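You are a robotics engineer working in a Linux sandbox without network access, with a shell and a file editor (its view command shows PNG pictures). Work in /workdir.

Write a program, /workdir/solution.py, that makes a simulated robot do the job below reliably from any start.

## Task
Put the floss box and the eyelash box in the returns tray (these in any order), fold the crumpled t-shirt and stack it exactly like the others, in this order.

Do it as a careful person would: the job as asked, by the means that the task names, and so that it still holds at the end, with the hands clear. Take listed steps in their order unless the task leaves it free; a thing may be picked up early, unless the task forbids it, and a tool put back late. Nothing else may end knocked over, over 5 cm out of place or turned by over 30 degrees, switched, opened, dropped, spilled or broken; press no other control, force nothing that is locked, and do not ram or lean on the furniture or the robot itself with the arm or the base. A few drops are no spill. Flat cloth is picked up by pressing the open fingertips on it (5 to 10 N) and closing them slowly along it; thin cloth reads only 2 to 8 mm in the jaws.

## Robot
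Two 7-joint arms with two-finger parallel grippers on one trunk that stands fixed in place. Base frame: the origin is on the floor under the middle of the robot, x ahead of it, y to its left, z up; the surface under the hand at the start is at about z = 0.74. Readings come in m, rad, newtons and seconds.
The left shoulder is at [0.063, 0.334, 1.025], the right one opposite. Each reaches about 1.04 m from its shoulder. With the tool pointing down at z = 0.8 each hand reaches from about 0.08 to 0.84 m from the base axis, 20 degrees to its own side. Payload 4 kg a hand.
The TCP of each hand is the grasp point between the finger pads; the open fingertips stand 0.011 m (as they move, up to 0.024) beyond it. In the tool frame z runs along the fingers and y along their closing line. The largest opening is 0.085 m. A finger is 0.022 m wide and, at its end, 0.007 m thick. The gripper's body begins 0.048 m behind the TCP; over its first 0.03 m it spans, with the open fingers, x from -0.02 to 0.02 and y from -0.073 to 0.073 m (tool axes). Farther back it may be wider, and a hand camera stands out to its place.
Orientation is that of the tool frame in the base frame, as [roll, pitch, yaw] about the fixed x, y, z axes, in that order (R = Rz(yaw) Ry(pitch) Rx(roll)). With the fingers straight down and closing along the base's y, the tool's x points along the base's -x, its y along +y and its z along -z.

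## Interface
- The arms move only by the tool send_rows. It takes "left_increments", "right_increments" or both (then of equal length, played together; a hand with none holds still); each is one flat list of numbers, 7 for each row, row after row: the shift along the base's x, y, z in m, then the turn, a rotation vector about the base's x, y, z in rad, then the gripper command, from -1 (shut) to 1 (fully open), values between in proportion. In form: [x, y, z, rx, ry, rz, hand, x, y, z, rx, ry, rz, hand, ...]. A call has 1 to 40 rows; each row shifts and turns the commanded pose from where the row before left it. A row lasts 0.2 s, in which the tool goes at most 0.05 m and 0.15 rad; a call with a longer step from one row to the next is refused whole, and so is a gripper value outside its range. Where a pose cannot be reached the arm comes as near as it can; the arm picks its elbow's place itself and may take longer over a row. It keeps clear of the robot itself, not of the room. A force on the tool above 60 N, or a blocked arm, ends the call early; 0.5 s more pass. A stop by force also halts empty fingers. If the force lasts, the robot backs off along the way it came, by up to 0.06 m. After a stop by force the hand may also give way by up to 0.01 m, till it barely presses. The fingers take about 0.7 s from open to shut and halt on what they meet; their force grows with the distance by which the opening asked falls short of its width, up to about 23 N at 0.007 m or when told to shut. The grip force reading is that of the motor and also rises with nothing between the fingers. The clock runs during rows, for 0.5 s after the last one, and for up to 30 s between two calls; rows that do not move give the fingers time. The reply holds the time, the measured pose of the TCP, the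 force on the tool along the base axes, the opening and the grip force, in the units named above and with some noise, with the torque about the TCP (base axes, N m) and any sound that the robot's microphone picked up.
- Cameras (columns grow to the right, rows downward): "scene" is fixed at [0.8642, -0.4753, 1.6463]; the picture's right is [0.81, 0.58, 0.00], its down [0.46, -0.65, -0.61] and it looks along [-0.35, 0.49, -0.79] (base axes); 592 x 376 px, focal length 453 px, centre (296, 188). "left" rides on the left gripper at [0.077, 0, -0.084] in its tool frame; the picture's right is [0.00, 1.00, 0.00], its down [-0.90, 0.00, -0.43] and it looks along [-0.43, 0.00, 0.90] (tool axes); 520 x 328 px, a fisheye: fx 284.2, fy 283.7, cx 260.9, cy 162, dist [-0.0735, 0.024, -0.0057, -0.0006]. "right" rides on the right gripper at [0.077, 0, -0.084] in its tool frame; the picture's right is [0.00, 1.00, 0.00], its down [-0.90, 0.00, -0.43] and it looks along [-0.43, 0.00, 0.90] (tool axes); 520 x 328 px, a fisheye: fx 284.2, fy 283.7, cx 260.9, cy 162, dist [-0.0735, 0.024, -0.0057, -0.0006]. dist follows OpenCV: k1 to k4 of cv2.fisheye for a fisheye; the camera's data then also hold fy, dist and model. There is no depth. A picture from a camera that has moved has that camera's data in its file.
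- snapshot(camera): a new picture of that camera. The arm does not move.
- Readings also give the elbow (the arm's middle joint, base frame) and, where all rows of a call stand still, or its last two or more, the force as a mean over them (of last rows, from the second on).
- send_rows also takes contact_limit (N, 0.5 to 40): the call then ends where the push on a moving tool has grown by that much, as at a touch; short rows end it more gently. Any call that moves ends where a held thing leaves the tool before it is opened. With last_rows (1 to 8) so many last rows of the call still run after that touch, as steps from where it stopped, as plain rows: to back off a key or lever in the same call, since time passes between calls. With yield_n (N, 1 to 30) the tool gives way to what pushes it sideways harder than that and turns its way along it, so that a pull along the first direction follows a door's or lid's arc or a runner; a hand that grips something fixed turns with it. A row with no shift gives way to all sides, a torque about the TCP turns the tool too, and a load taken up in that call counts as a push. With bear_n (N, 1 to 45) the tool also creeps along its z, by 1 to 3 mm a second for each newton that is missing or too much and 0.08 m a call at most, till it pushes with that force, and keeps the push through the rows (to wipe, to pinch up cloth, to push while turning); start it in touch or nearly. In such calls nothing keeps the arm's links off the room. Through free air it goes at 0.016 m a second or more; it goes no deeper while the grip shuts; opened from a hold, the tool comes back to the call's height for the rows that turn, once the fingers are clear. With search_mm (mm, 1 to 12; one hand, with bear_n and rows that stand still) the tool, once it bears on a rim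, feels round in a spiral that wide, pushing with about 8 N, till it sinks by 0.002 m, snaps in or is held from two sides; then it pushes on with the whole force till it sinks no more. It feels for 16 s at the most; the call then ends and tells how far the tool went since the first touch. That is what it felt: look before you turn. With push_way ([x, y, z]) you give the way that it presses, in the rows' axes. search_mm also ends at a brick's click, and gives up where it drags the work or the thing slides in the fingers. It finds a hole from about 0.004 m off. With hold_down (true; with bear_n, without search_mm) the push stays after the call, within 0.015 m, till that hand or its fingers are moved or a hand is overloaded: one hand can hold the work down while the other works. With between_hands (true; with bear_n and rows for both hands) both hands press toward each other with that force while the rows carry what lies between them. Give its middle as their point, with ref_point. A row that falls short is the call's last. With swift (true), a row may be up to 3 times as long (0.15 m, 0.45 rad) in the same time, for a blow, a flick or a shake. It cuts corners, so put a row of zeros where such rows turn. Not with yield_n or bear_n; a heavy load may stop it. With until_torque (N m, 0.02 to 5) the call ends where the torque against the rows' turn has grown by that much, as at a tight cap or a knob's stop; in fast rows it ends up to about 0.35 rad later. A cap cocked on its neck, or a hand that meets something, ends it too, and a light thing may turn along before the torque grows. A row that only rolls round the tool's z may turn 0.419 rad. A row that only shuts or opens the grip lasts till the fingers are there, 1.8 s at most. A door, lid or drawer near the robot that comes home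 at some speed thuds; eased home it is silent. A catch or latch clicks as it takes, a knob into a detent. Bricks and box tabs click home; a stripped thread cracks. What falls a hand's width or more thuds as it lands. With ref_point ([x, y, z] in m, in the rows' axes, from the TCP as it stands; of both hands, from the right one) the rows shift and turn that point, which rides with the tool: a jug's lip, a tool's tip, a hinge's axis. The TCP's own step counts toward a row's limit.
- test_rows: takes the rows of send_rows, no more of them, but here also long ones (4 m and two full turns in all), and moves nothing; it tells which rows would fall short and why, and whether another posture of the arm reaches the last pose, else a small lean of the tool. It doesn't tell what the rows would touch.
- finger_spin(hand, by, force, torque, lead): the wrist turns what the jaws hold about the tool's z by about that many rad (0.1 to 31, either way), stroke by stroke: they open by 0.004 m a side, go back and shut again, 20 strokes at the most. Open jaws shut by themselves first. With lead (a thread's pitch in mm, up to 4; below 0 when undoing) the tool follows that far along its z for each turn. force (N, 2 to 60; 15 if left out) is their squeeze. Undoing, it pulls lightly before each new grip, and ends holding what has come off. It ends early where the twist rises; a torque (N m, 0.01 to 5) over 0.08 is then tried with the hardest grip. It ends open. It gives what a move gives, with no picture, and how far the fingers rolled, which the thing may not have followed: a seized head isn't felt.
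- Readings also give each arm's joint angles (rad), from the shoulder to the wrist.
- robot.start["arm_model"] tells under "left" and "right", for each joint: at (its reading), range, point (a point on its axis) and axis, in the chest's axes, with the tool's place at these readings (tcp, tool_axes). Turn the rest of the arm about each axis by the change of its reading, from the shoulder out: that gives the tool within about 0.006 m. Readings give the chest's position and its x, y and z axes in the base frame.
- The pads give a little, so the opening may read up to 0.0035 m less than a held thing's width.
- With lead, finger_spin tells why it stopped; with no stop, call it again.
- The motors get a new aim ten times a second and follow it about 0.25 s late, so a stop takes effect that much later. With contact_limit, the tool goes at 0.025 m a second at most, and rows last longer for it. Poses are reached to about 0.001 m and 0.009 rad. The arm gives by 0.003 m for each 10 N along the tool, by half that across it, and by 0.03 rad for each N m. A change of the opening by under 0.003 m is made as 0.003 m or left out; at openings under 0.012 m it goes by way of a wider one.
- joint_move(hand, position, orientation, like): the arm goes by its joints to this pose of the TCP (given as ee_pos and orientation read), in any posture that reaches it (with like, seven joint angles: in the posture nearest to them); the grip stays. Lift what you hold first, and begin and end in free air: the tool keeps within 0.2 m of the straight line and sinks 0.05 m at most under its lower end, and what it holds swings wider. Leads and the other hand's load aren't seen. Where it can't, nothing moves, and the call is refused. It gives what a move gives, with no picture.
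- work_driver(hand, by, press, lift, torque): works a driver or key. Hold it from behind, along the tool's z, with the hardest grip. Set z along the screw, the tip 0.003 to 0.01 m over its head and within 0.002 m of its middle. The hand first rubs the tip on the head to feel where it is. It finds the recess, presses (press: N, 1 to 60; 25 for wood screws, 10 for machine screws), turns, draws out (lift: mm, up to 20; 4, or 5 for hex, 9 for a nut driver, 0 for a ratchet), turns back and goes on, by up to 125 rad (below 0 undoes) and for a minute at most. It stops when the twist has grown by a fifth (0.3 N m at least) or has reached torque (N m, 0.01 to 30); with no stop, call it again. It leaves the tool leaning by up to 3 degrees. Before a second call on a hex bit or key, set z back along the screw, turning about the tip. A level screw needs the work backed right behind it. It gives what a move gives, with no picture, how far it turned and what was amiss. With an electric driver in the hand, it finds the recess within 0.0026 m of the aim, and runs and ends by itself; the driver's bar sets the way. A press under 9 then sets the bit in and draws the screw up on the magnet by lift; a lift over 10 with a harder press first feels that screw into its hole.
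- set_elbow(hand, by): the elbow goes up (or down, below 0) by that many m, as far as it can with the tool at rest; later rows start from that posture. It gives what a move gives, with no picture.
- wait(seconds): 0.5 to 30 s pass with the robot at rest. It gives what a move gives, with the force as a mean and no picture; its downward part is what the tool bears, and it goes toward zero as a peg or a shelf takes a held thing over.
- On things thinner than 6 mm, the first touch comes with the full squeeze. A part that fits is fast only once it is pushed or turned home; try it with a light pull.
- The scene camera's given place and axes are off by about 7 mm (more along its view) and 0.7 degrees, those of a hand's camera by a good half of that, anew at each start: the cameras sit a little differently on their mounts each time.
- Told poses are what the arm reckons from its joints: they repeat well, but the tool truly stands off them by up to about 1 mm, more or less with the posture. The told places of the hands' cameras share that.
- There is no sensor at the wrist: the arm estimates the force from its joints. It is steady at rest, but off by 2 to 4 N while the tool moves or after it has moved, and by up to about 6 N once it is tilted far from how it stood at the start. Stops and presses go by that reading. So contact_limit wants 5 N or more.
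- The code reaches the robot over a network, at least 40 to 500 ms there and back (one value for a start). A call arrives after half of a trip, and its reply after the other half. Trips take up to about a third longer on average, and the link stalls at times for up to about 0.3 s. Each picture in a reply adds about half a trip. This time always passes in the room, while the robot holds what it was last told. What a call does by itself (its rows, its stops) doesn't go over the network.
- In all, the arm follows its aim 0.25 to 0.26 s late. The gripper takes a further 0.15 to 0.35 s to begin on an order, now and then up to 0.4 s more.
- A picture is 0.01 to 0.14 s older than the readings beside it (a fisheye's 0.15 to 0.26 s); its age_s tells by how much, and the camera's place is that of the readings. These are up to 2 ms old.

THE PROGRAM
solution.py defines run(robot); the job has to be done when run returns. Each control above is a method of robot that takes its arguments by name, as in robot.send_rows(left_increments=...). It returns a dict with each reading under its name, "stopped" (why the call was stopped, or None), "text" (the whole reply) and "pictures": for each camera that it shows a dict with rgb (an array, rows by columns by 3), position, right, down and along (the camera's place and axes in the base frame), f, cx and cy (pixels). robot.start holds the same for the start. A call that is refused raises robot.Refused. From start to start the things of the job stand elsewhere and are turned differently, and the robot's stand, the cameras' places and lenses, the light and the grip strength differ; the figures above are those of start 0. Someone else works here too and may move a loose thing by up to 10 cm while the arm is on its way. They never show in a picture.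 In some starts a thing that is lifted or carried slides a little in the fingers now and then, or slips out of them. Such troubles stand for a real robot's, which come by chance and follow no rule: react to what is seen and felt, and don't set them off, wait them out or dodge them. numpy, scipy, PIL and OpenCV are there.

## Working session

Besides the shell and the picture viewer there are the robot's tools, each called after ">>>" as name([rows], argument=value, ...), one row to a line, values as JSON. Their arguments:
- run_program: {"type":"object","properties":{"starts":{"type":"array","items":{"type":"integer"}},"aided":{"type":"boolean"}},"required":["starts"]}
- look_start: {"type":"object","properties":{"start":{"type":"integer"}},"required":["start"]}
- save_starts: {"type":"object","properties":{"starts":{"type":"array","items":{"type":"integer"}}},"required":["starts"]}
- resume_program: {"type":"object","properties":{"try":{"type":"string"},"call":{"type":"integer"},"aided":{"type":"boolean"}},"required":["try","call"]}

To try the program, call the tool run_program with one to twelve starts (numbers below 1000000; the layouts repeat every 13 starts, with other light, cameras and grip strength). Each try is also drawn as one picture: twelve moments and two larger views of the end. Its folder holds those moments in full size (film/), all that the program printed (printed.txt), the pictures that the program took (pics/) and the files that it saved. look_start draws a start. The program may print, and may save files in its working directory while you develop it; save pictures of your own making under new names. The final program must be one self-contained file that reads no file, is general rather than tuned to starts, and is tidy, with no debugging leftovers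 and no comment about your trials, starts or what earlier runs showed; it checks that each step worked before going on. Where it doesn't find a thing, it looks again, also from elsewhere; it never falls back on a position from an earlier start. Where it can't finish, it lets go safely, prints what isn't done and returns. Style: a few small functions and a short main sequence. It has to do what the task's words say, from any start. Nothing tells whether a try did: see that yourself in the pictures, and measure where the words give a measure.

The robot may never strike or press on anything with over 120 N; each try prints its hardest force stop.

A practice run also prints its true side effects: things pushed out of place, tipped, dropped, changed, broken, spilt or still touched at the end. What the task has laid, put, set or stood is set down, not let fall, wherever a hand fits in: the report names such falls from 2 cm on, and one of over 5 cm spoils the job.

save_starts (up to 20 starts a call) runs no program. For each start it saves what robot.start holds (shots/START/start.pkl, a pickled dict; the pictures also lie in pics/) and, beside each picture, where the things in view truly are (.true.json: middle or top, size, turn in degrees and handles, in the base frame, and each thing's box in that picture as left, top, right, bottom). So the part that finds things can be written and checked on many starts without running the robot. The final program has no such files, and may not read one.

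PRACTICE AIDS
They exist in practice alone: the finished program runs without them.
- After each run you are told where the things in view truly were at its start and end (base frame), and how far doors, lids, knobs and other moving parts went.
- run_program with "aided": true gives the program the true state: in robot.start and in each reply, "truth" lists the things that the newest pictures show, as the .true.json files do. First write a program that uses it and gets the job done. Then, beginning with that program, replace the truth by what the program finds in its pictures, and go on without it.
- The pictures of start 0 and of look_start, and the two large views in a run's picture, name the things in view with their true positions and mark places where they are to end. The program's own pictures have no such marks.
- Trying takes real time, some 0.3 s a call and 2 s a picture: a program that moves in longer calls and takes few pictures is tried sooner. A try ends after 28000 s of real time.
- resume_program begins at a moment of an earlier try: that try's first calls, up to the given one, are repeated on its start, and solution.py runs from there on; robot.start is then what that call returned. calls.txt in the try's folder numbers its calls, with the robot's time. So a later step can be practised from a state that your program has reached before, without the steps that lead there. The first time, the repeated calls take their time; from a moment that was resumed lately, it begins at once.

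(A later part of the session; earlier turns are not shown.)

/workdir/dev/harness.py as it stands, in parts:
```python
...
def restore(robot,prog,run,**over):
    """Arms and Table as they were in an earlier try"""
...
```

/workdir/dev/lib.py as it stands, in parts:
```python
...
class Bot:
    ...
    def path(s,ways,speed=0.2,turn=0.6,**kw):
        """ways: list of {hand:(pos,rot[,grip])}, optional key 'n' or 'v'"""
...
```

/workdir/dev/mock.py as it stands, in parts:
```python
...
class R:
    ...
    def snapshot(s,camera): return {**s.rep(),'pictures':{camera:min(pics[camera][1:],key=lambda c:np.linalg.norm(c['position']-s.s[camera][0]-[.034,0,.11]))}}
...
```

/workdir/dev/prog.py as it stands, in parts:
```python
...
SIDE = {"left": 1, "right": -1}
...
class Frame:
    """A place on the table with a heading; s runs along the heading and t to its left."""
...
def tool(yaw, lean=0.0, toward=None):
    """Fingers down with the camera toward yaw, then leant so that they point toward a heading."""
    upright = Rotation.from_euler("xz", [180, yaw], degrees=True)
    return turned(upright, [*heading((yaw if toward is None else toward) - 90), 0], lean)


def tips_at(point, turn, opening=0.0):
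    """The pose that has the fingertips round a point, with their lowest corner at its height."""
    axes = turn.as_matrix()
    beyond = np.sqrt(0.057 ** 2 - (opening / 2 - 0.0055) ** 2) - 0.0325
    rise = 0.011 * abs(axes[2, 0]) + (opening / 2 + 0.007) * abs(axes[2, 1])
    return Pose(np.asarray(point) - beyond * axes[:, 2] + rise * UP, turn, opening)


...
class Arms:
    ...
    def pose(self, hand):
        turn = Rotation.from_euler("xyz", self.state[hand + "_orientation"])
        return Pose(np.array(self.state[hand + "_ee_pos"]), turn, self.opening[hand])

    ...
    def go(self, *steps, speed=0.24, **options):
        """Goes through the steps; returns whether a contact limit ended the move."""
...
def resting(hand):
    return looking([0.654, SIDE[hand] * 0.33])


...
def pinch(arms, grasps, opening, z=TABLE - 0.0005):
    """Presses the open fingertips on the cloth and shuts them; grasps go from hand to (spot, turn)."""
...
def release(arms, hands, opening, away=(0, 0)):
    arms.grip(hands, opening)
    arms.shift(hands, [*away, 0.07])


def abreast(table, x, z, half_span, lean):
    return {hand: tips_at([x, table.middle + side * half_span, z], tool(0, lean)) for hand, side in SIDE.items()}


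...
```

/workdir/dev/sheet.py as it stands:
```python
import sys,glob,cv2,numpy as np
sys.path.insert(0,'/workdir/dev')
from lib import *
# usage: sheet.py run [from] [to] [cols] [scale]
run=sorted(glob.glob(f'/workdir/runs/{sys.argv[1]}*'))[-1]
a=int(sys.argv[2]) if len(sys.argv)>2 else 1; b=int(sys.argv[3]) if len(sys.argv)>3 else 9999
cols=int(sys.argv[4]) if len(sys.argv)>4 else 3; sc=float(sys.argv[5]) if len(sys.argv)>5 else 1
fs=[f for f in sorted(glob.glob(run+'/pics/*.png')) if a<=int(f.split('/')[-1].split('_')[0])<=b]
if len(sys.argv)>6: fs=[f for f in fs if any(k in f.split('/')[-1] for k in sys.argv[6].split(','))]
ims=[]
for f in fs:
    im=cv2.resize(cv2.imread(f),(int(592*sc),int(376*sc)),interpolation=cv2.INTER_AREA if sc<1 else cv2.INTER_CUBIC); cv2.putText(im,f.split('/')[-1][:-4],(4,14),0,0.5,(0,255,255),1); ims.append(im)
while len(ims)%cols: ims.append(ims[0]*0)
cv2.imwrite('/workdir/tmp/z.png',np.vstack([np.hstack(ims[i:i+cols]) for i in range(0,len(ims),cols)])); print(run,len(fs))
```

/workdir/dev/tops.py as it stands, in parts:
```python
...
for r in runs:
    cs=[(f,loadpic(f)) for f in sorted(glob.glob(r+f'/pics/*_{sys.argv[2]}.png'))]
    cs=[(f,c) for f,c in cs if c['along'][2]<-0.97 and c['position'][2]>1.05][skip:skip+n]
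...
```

View /workdir/tmp/z.png

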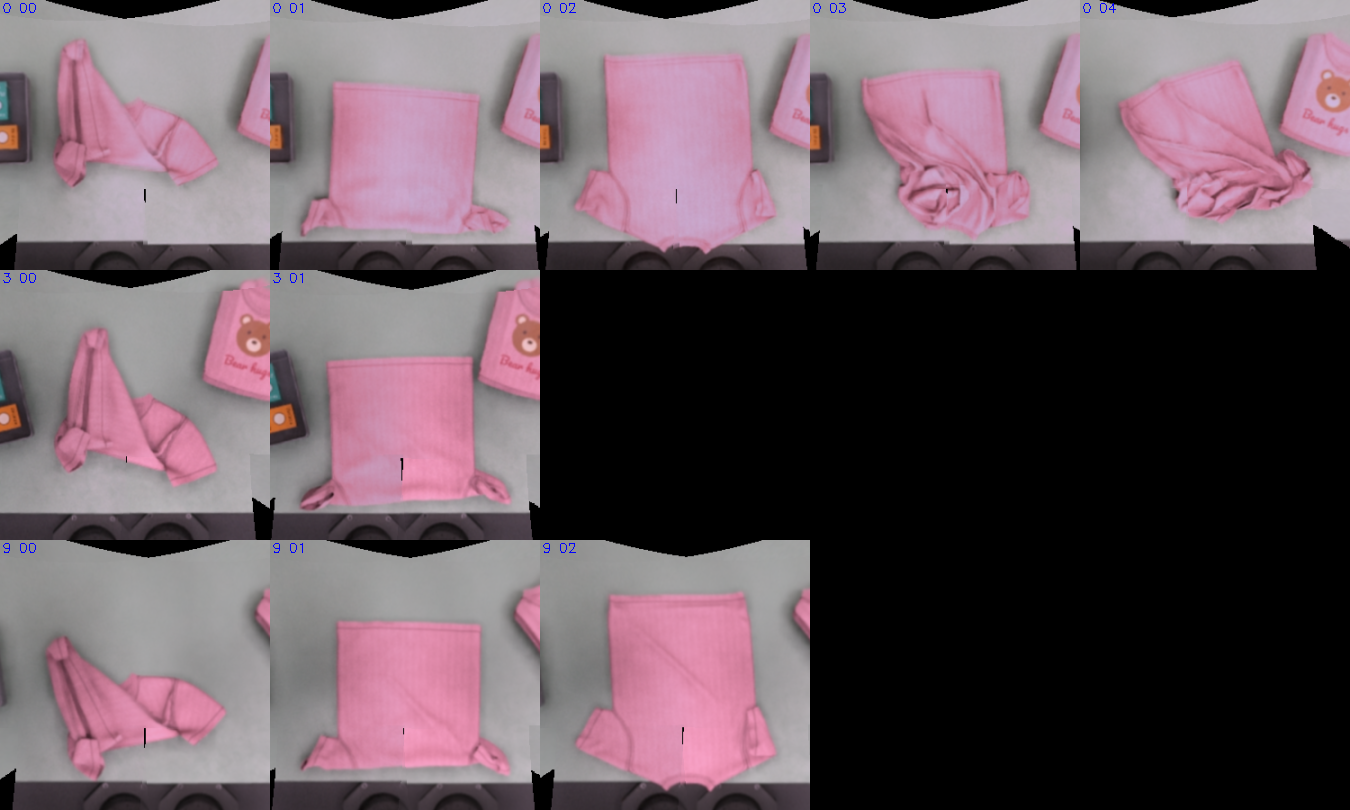

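>>> resume_program(try="015_start9", call=74, aided=true)

```text
start 9: the program ran to its end; ended at 174 s after 20 calls; force stops 0; side effects: bear tee is still touched; picture: runs/016_start9/film.png
truly, at the start (base frame, m): floss box middle [0.563, 0.392, 0.752], turned 8.0 degrees; returns top [0.753, 0.48, 0.744], turned -81.0 degrees; eyelash box middle [0.567, -0.233, 0.75], turned 164.0 degrees; pink t-shirt middle [0.652, 0.161, 0.752], its own corners (two of the hem, then the upper outer ends) [[0.773, 0.264, 0.763], [0.6, 0.148, 0.771], [0.666, -0.083, 0.741], [0.511, 0.209, 0.753]], the middle of its top edge [0.708, 0.166, 0.742], 41% lying open; returns tray middle [0.753, 0.48, 0.76], turned -81.0 degrees
truly, at the end (base frame, m): floss box middle [0.793, 0.487, 0.756], turned 99.0 degrees; returns top [0.753, 0.48, 0.744], turned -81.0 degrees; eyelash box middle [0.715, 0.474, 0.754], turned -171.0 degrees; pink t-shirt middle [0.7, 0.059, 0.749], its own corners (two of the hem, then the upper outer ends) [[0.885, 0.238, 0.757], [0.924, -0.041, 0.751], [0.628, -0.183, 0.749], [0.591, 0.294, 0.753]], the middle of its top edge [0.547, 0.047, 0.766], 86% lying open; folded pink t-shirt middle [0.843, -0.272, 0.771], turned -55.0 degrees; folded pink t-shirt middle [0.845, -0.267, 0.792], turned -56.0 degrees; folded pink t-shirt middle [0.852, -0.274, 0.75], turned -57.0 degrees; returns tray middle [0.753, 0.48, 0.76], turned -81.0 degrees
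CRASH ^^^^^^^^^^^^^^^^^^^^^^^^^^^^^^^^^^^^^^
  File "solution.py", line 8, in spy
    r=go(*a,**k); robot.snapshot(camera='scene'); robot.snapshot(camera='left')
  File "/workdir/dev/prog.py", line 170, in go
    raise Trouble("a hand did not reach its place")
prog.Trouble: a hand did not reach its place
```

```bash
cd /workdir; cut -c1-400 runs/016_start9/log.txt | grep -v "^ "; ls runs/016_start9/pics | grep png | tr '\n' ' '; python dev/sheet.py 016_start9 1 999 4 0.7
```

```text
[0 0s] P {'sweep': (0.05, 0.7445), 'sleeve_depth': 0.3, 'slack': 0.015, 'slack2': 0.033, 'roll': 25, 'land': 0.085, 'stop': None}
[1 154s] ! wait None ['left_mean force: [1.02, 1.17, -0.99]', 'right_mean force: [-1.0, -0.13, 0.17]']
[4 158s] {'left': ([0.578, 0.226, 0.826], [1.4, 0.6, -0.1], 0.0505), 'right': ([0.587, 0.031, 0.821], [-0.7, -0.5, 0.8], 0.0601)} [[0.561, -0.066, 0.753], [0.575, 0.328, 0.751]] 0.76
[7 159s] {'left': ([0.578, 0.226, 0.766], [1.3, 0.2, 0.8], 0.0505), 'right': ([0.587, 0.03, 0.763], [-0.5, -1.1, 6.0], 0.0604)} [[0.561, -0.066, 0.753], [0.575, 0.328, 0.75]] 0.76
[7 159s] pin [-0.5, -1.1, 6.0] [1.3, 0.2, 0.8]
[10 163s] {'left': ([0.629, 0.353, 0.815], [-0.1, 0.1, -0.5], 0.0505), 'right': ([0.587, 0.03, 0.763], [-0.2, -1.2, 5.5], 0.0604)} [[0.561, -0.066, 0.753], [0.577, 0.337, 0.748]] 0.76
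[13 164s] {'left': ([0.628, 0.353, 0.876], [1.4, -0.7, 0.1], 0.0505), 'right': ([0.587, 0.029, 0.82], [-1.5, -0.7, 0.1], 0.0601)} [[0.561, -0.066, 0.753], [0.577, 0.337, 0.748]] 0.76
[16 169s] {'left': ([0.584, 0.162, 0.822], [1.7, 1.5, -1.0], 0.0591), 'right': ([0.585, -0.034, 0.826], [0.4, 0.4, 0.4], 0.0508)} [[0.561, -0.066, 0.753], [0.577, 0.337, 0.748]] 0.76
[19 170s] {'left': ([0.584, 0.162, 0.763], [1.0, 0.9, 6.2], 0.0601), 'right': ([0.585, -0.034, 0.766], [-0.1, -0.1, -0.2], 0.0512)} [[0.561, -0.066, 0.745], [0.577, 0.336, 0.748]] 0.76
[19 170s] pin [1.0, 0.9, 6.2] [-0.1, -0.1, -0.2]
[20 174s] short {'right': (array([ 0.643, -0.157,  0.816]), array([ 0.635, -0.139,  0.812]), [-6.9, 20.5, -3.9], [0.323, 0.927, 0.037, 1.162, -0.063, 1.066, -1.276])}
[20 174s] Traceback (most recent call last):
prog.Trouble: a hand did not reach its place

[20 174s] end real 117 {'name': 'pink t-shirt', 'centre': [0.7, 0.06, 0.749], 'corners': [[0.884, 0.238, 0.747], [0.545, 0.221, 0.741], [0.639, -0.191, 0.742], [0.928, -0.048, 0.759]], 'top_z': 0.8, 'own_corners': [[0.885, 0.238, 0.757], [0.924, -0.041, 0.751], [0.628, -0.183, 0.749], [0.591, 0.294, 0.753]], 'lies_open': 0.86, 'neck': [0.547, 0.047, 0.766]}
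095_right.png 099_scene.png 100_left.png 102_scene.png 103_left.png 105_scene.png 106_left.png 108_scene.png 109_left.png 111_scene.png 112_left.png 114_scene.png 115_left.png /workdir/runs/016_start9 13
```

View /workdir/tmp/z.png

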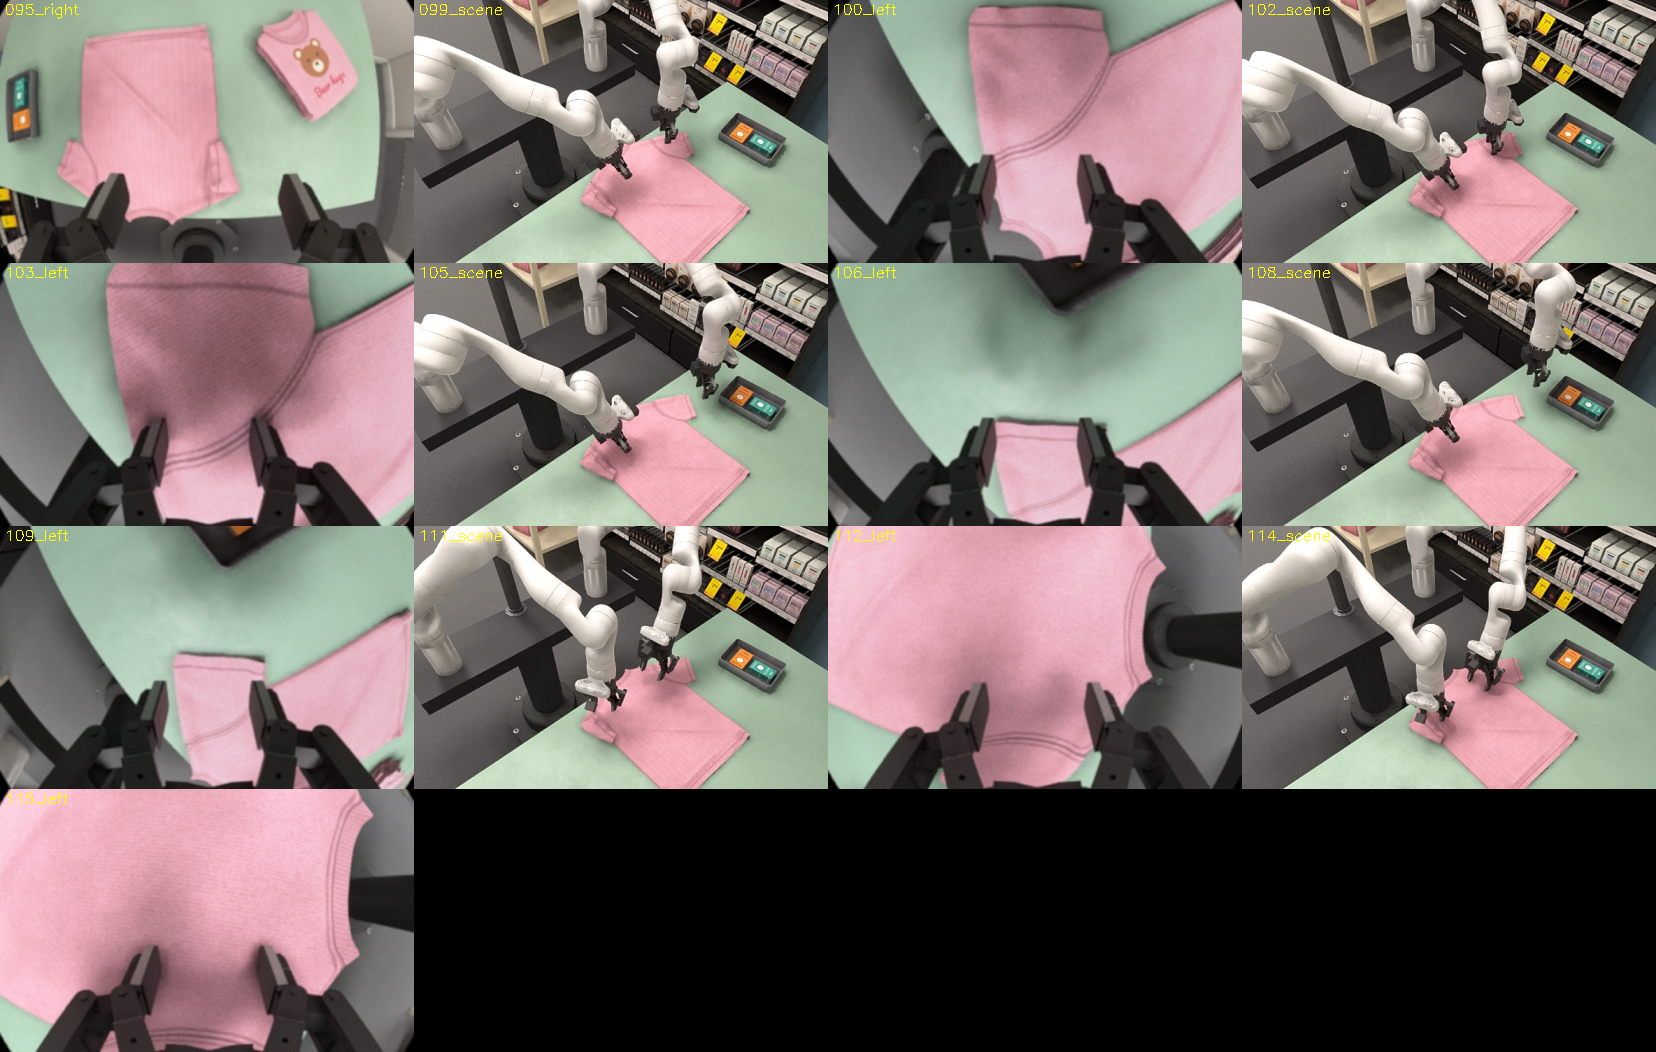

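```bash
cd /workdir; cat > solution.py <<'E'
import sys; sys.path.insert(0,'/workdir/dev')
import prog, harness
from prog import *
def entry(robot):
    arms,table=harness.restore(robot,prog,'015_start9')
    def show(*cams):
        for c in cams: robot.snapshot(camera=c)
        robot.w({h:(arms.pose(h).position.round(3).tolist(),arms.state[h+'_ft_force']) for h in ('right',)},robot.truth['pink t-shirt']['own_corners'],robot.truth['pink t-shirt']['top_z'])
    shirt=Frame((0.916,0.105),1.5); side=-1; hand='right'
    turn=tool(shirt.yaw+side*75,40)
    at=lambda t,z:{hand:tips_at(shirt.at(-0.30+(t-0.17)*0.27,side*t,z),turn)}
    arms.go({**at(0.11,0.80),'left':resting('left')}); arms.go(at(0.11,0.745),at(0.11,0.745),speed=0.1); show('right')
    arms.go(at(0.165,0.745),speed=0.08); show('right')
    arms.go(at(0.195,0.752),speed=0.08); show('right')
    arms.go(at(0.25,0.762),speed=0.08); show('right')
    arms.go(at(0.25,0.82),speed=0.1); show('right','scene')
def run(robot):
    harness.go(robot,prog,entry)
E
```

```text
(no output)
```

>>> resume_program(try="015_start9", call=74, aided=true)

```text
start 9: the program ran to its end; ended at 165 s after 13 calls; force stops 0; side effects: none; picture: runs/017_start9/film.png
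truly, at the start (base frame, m): floss box middle [0.563, 0.392, 0.752], turned 8.0 degrees; returns top [0.753, 0.48, 0.744], turned -81.0 degrees; eyelash box middle [0.567, -0.233, 0.75], turned 164.0 degrees; pink t-shirt middle [0.652, 0.161, 0.752], its own corners (two of the hem, then the upper outer ends) [[0.773, 0.264, 0.763], [0.6, 0.148, 0.771], [0.666, -0.083, 0.741], [0.511, 0.209, 0.753]], the middle of its top edge [0.708, 0.166, 0.742], 41% lying open; returns tray middle [0.753, 0.48, 0.76], turned -81.0 degrees
truly, at the end (base frame, m): floss box middle [0.793, 0.487, 0.756], turned 99.0 degrees; returns top [0.753, 0.48, 0.744], turned -81.0 degrees; eyelash box middle [0.715, 0.474, 0.754], turned -171.0 degrees; pink t-shirt middle [0.693, 0.077, 0.744], its own corners (two of the hem, then the upper outer ends) [[0.901, 0.257, 0.742], [0.919, -0.033, 0.75], [0.602, -0.118, 0.771], [0.562, 0.305, 0.751]], the middle of its top edge [0.5, 0.049, 0.742], 95% lying open; folded pink t-shirt middle [0.845, -0.267, 0.792], turned -56.0 degrees; folded pink t-shirt middle [0.843, -0.272, 0.771], turned -55.0 degrees; folded pink t-shirt middle [0.852, -0.274, 0.75], turned -57.0 degrees; returns tray middle [0.753, 0.48, 0.76], turned -81.0 degrees
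```

```bash
cd /workdir; cut -c1-300 runs/017_start9/log.txt | grep -v "^ " | tail -n +3; python dev/sheet.py 017_start9 96 999 3 0.8
```

```text
[4 159s] {'right': ([0.598, 0.001, 0.771], [-0.2, -0.4, 0.8])} [[0.911, 0.259, 0.742], [0.915, -0.033, 0.75], [0.561, -0.066, 0.753], [0.575, 0.328, 0.751]] 0.76
[6 161s] {'right': ([0.615, -0.053, 0.771], [-0.1, 1.6, -0.1])} [[0.907, 0.258, 0.742], [0.916, -0.033, 0.75], [0.568, -0.078, 0.753], [0.569, 0.318, 0.751]] 0.76
[8 162s] {'right': ([0.623, -0.083, 0.776], [1.0, 0.4, 0.4])} [[0.901, 0.257, 0.742], [0.919, -0.033, 0.75], [0.576, -0.091, 0.754], [0.562, 0.305, 0.751]] 0.76
[10 163s] {'right': ([0.64, -0.137, 0.788], [1.2, 1.2, 0.5])} [[0.901, 0.257, 0.742], [0.919, -0.033, 0.75], [0.602, -0.118, 0.771], [0.562, 0.305, 0.751]] 0.771
[13 165s] {'right': ([0.639, -0.138, 0.846], [0.7, -0.2, 0.0])} [[0.901, 0.257, 0.742], [0.919, -0.033, 0.75], [0.602, -0.118, 0.771], [0.562, 0.305, 0.751]] 0.771
[13 165s] end real 82 {'name': 'pink t-shirt', 'centre': [0.693, 0.077, 0.744], 'corners': [[0.901, 0.257, 0.742], [0.562, 0.305, 0.751], [0.581, -0.143, 0.75], [0.921, -0.038, 0.76]], 'top_z': 0.771, 'own_corners': [[0.901, 0.257, 0.742], [0.919, -0.033, 0.75], [0.602, -0.118, 0.771], [0.562, 0.305
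/workdir/runs/017_start9 7
```

View /workdir/tmp/z.png

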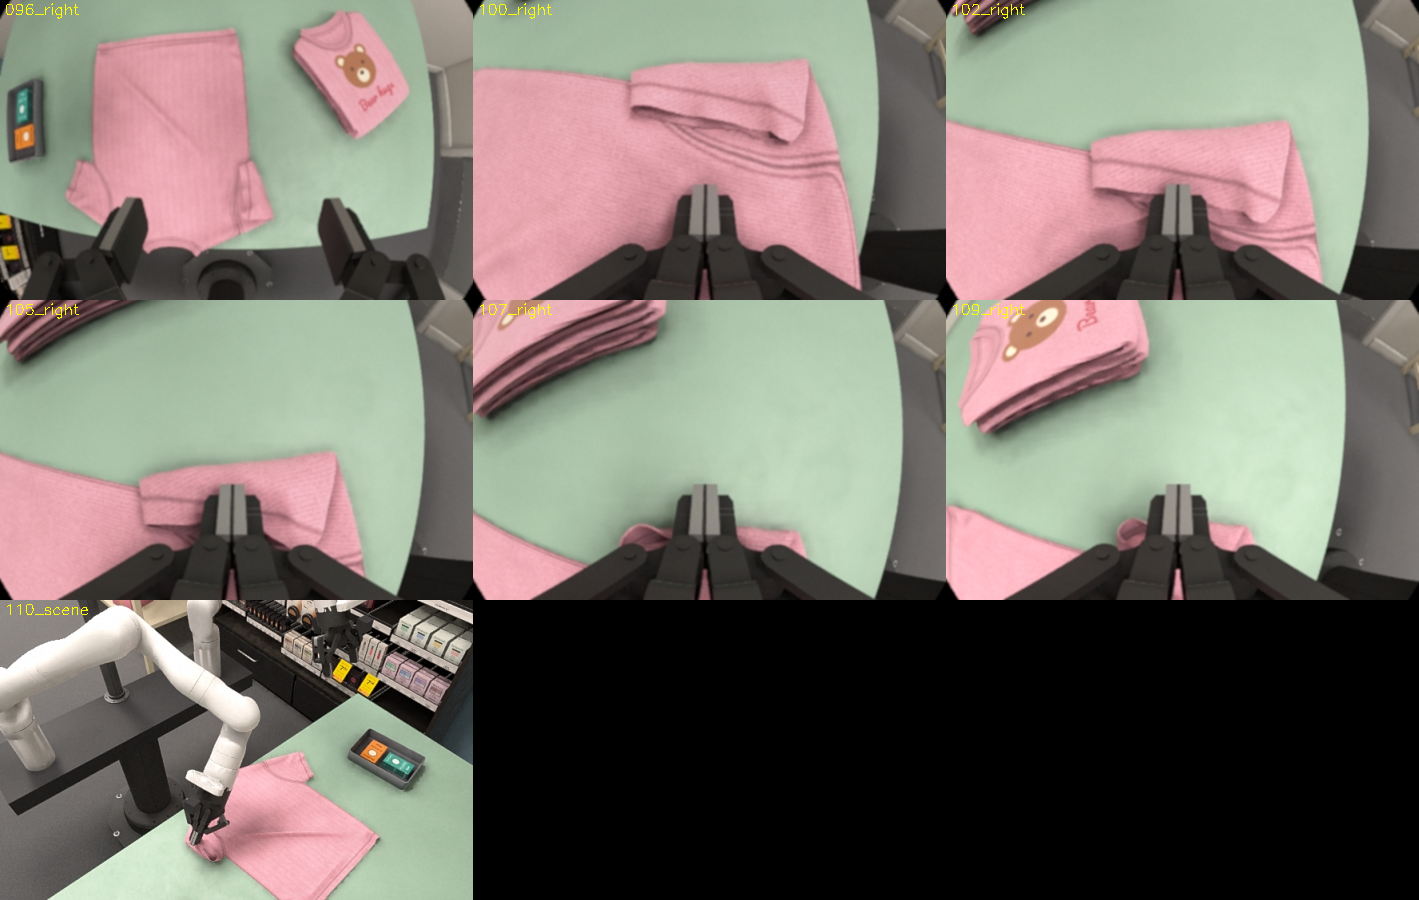

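```bash
cd /workdir; cat > solution.py <<'E'
import sys; sys.path.insert(0,'/workdir/dev')
import prog, harness
from prog import *
def entry(robot):
    arms,table=harness.restore(robot,prog,'015_start9')
    def show():
        robot.snapshot(camera='scene')
        t=robot.truth['pink t-shirt']; robot.w(t['own_corners'][2:],t['neck'])
    shirt=Frame((0.916,0.105),1.5); e=table.edge
    pinch(arms,{h:(shirt.at(-0.012,s*0.147),tool(0,38)) for h,s in SIDE.items()},0.035)
    for x,z,l in ((e+0.3,0.95,35),(e+0.17,1.12,30),(e+0.1,1.25,40),(e-0.05,1.25,25),(e-0.05,1.05,25),(e+0.07,0.95,25),(e+0.16,0.85,25),(e+0.24,0.8,25),(e+0.31,0.78,30)):
        arms.go(abreast(table,x,z,0.147,l),speed=0.2); show()
    arms.go(abreast(table,table.hem-0.013,0.745,0.147,38)); release(arms,SIDE,0.03); table.shirt(); show()
def run(robot):
    harness.go(robot,prog,entry)
E
```

```text
(no output)
```

>>> resume_program(try="015_start9", call=74, aided=true)

```text
start 9: the program ran to its end; ended at 183 s after 29 calls; force stops 0; side effects: none; picture: runs/018_start9/film.png
truly, at the start (base frame, m): floss box middle [0.563, 0.392, 0.752], turned 8.0 degrees; returns top [0.753, 0.48, 0.744], turned -81.0 degrees; eyelash box middle [0.567, -0.233, 0.75], turned 164.0 degrees; pink t-shirt middle [0.652, 0.161, 0.752], its own corners (two of the hem, then the upper outer ends) [[0.773, 0.264, 0.763], [0.6, 0.148, 0.771], [0.666, -0.083, 0.741], [0.511, 0.209, 0.753]], the middle of its top edge [0.708, 0.166, 0.742], 41% lying open; returns tray middle [0.753, 0.48, 0.76], turned -81.0 degrees
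truly, at the end (base frame, m): floss box middle [0.793, 0.487, 0.756], turned 99.0 degrees; returns top [0.753, 0.48, 0.744], turned -81.0 degrees; eyelash box middle [0.715, 0.474, 0.754], turned -171.0 degrees; pink t-shirt middle [0.695, 0.1, 0.743], its own corners (two of the hem, then the upper outer ends) [[0.919, 0.255, 0.742], [0.916, -0.038, 0.749], [0.56, -0.054, 0.752], [0.581, 0.335, 0.747]], the middle of its top edge [0.5, 0.091, 0.742], 94% lying open; folded pink t-shirt middle [0.845, -0.267, 0.792], turned -56.0 degrees; returns tray middle [0.753, 0.48, 0.76], turned -81.0 degrees; folded pink t-shirt middle [0.843, -0.272, 0.771], turned -55.0 degrees
```

```bash
cd /workdir; cut -c1-200 runs/018_start9/log.txt | grep -v "^ " | tail -n +3; cat > dev/crop.py <<'E'
import sys,glob,cv2,numpy as np
# usage: crop.py RUN cam x0 y0 x1 y1 scale cols
run=sorted(glob.glob(f'/workdir/runs/{sys.argv[1]}*'))[-1]; x0,y0,x1,y1=map(int,sys.argv[3:7]); sc=float(sys.argv[7]); cols=int(sys.argv[8])
ims=[]
for f in sorted(glob.glob(run+f'/pics/*_{sys.argv[2]}.png')):
    im=cv2.resize(cv2.imread(f)[y0:y1,x0:x1],None,fx=sc,fy=sc,interpolation=cv2.INTER_CUBIC); cv2.putText(im,f.split('/')[-1][:3],(4,14),0,0.5,(0,255,255),1); ims.append(im)
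while len(ims)%cols: ims.append(ims[0]*0)
cv2.imwrite('/workdir/tmp/z.png',np.vstack([np.hstack(ims[i:i+cols]) for i in range(0,len(ims),cols)]))
E
python dev/crop.py 018_start9 scene 180 20 500 376 1.0 5
```

```text
[4 161s] ! send_rows None ['left_mean force: [0.61, -0.98, 3.71]', 'right_mean force: [-0.44, -0.63, 3.52]']
[4 161s] hold {'left': (0.0026, [0.8, -1.7, 3.6], 22.4), 'right': (0.0033, [-0.4, 0.6, 2.9], 22.4)}
[6 163s] [[0.581, -0.063, 0.753], [0.596, 0.33, 0.751]] [0.521, 0.082, 0.742]
[8 164s] [[0.609, -0.061, 0.802], [0.633, 0.296, 0.813]] [0.631, 0.095, 0.746]
[10 166s] [[0.521, -0.073, 0.932], [0.552, 0.279, 0.936]] [0.543, 0.092, 0.873]
[12 168s] [[0.339, -0.07, 0.943], [0.38, 0.277, 0.943]] [0.353, 0.095, 0.883]
[14 170s] [[0.406, -0.066, 0.732], [0.454, 0.271, 0.742]] [0.432, 0.094, 0.677]
[16 171s] [[0.456, -0.078, 0.642], [0.508, 0.26, 0.651]] [0.463, 0.093, 0.583]
[18 173s] [[0.475, -0.068, 0.597], [0.519, 0.267, 0.598]] [0.489, 0.091, 0.542]
[20 174s] [[0.465, -0.057, 0.654], [0.492, 0.305, 0.653]] [0.489, 0.088, 0.598]
[22 175s] [[0.47, -0.053, 0.734], [0.478, 0.322, 0.735]] [0.491, 0.083, 0.664]
[24 178s] ! send_rows None ['left_mean force: [1.08, -0.76, -0.29]', 'right_mean force: [0.44, -0.49, 0.64]']
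[28 182s] top00 own [[0.919, 0.255, 0.742], [0.916, -0.038, 0.749], [0.56, -0.054, 0.752], [0.581, 0.335, 0.747]] neck [0.5, 0.091, 0.742] open 0.94 TOP 0.76
[29 182s] [[0.56, -0.054, 0.752], [0.581, 0.335, 0.747]] [0.5, 0.091, 0.742]
[29 182s] end real 182 {'name': 'pink t-shirt', 'centre': [0.695, 0.1, 0.743], 'corners': [[0.919, 0.255, 0.742], [0.581, 0.335, 0.747], [0.554, -0.098, 0.746], [0.916, -0.042, 0.76]], 'top_z': 0.76, 
```

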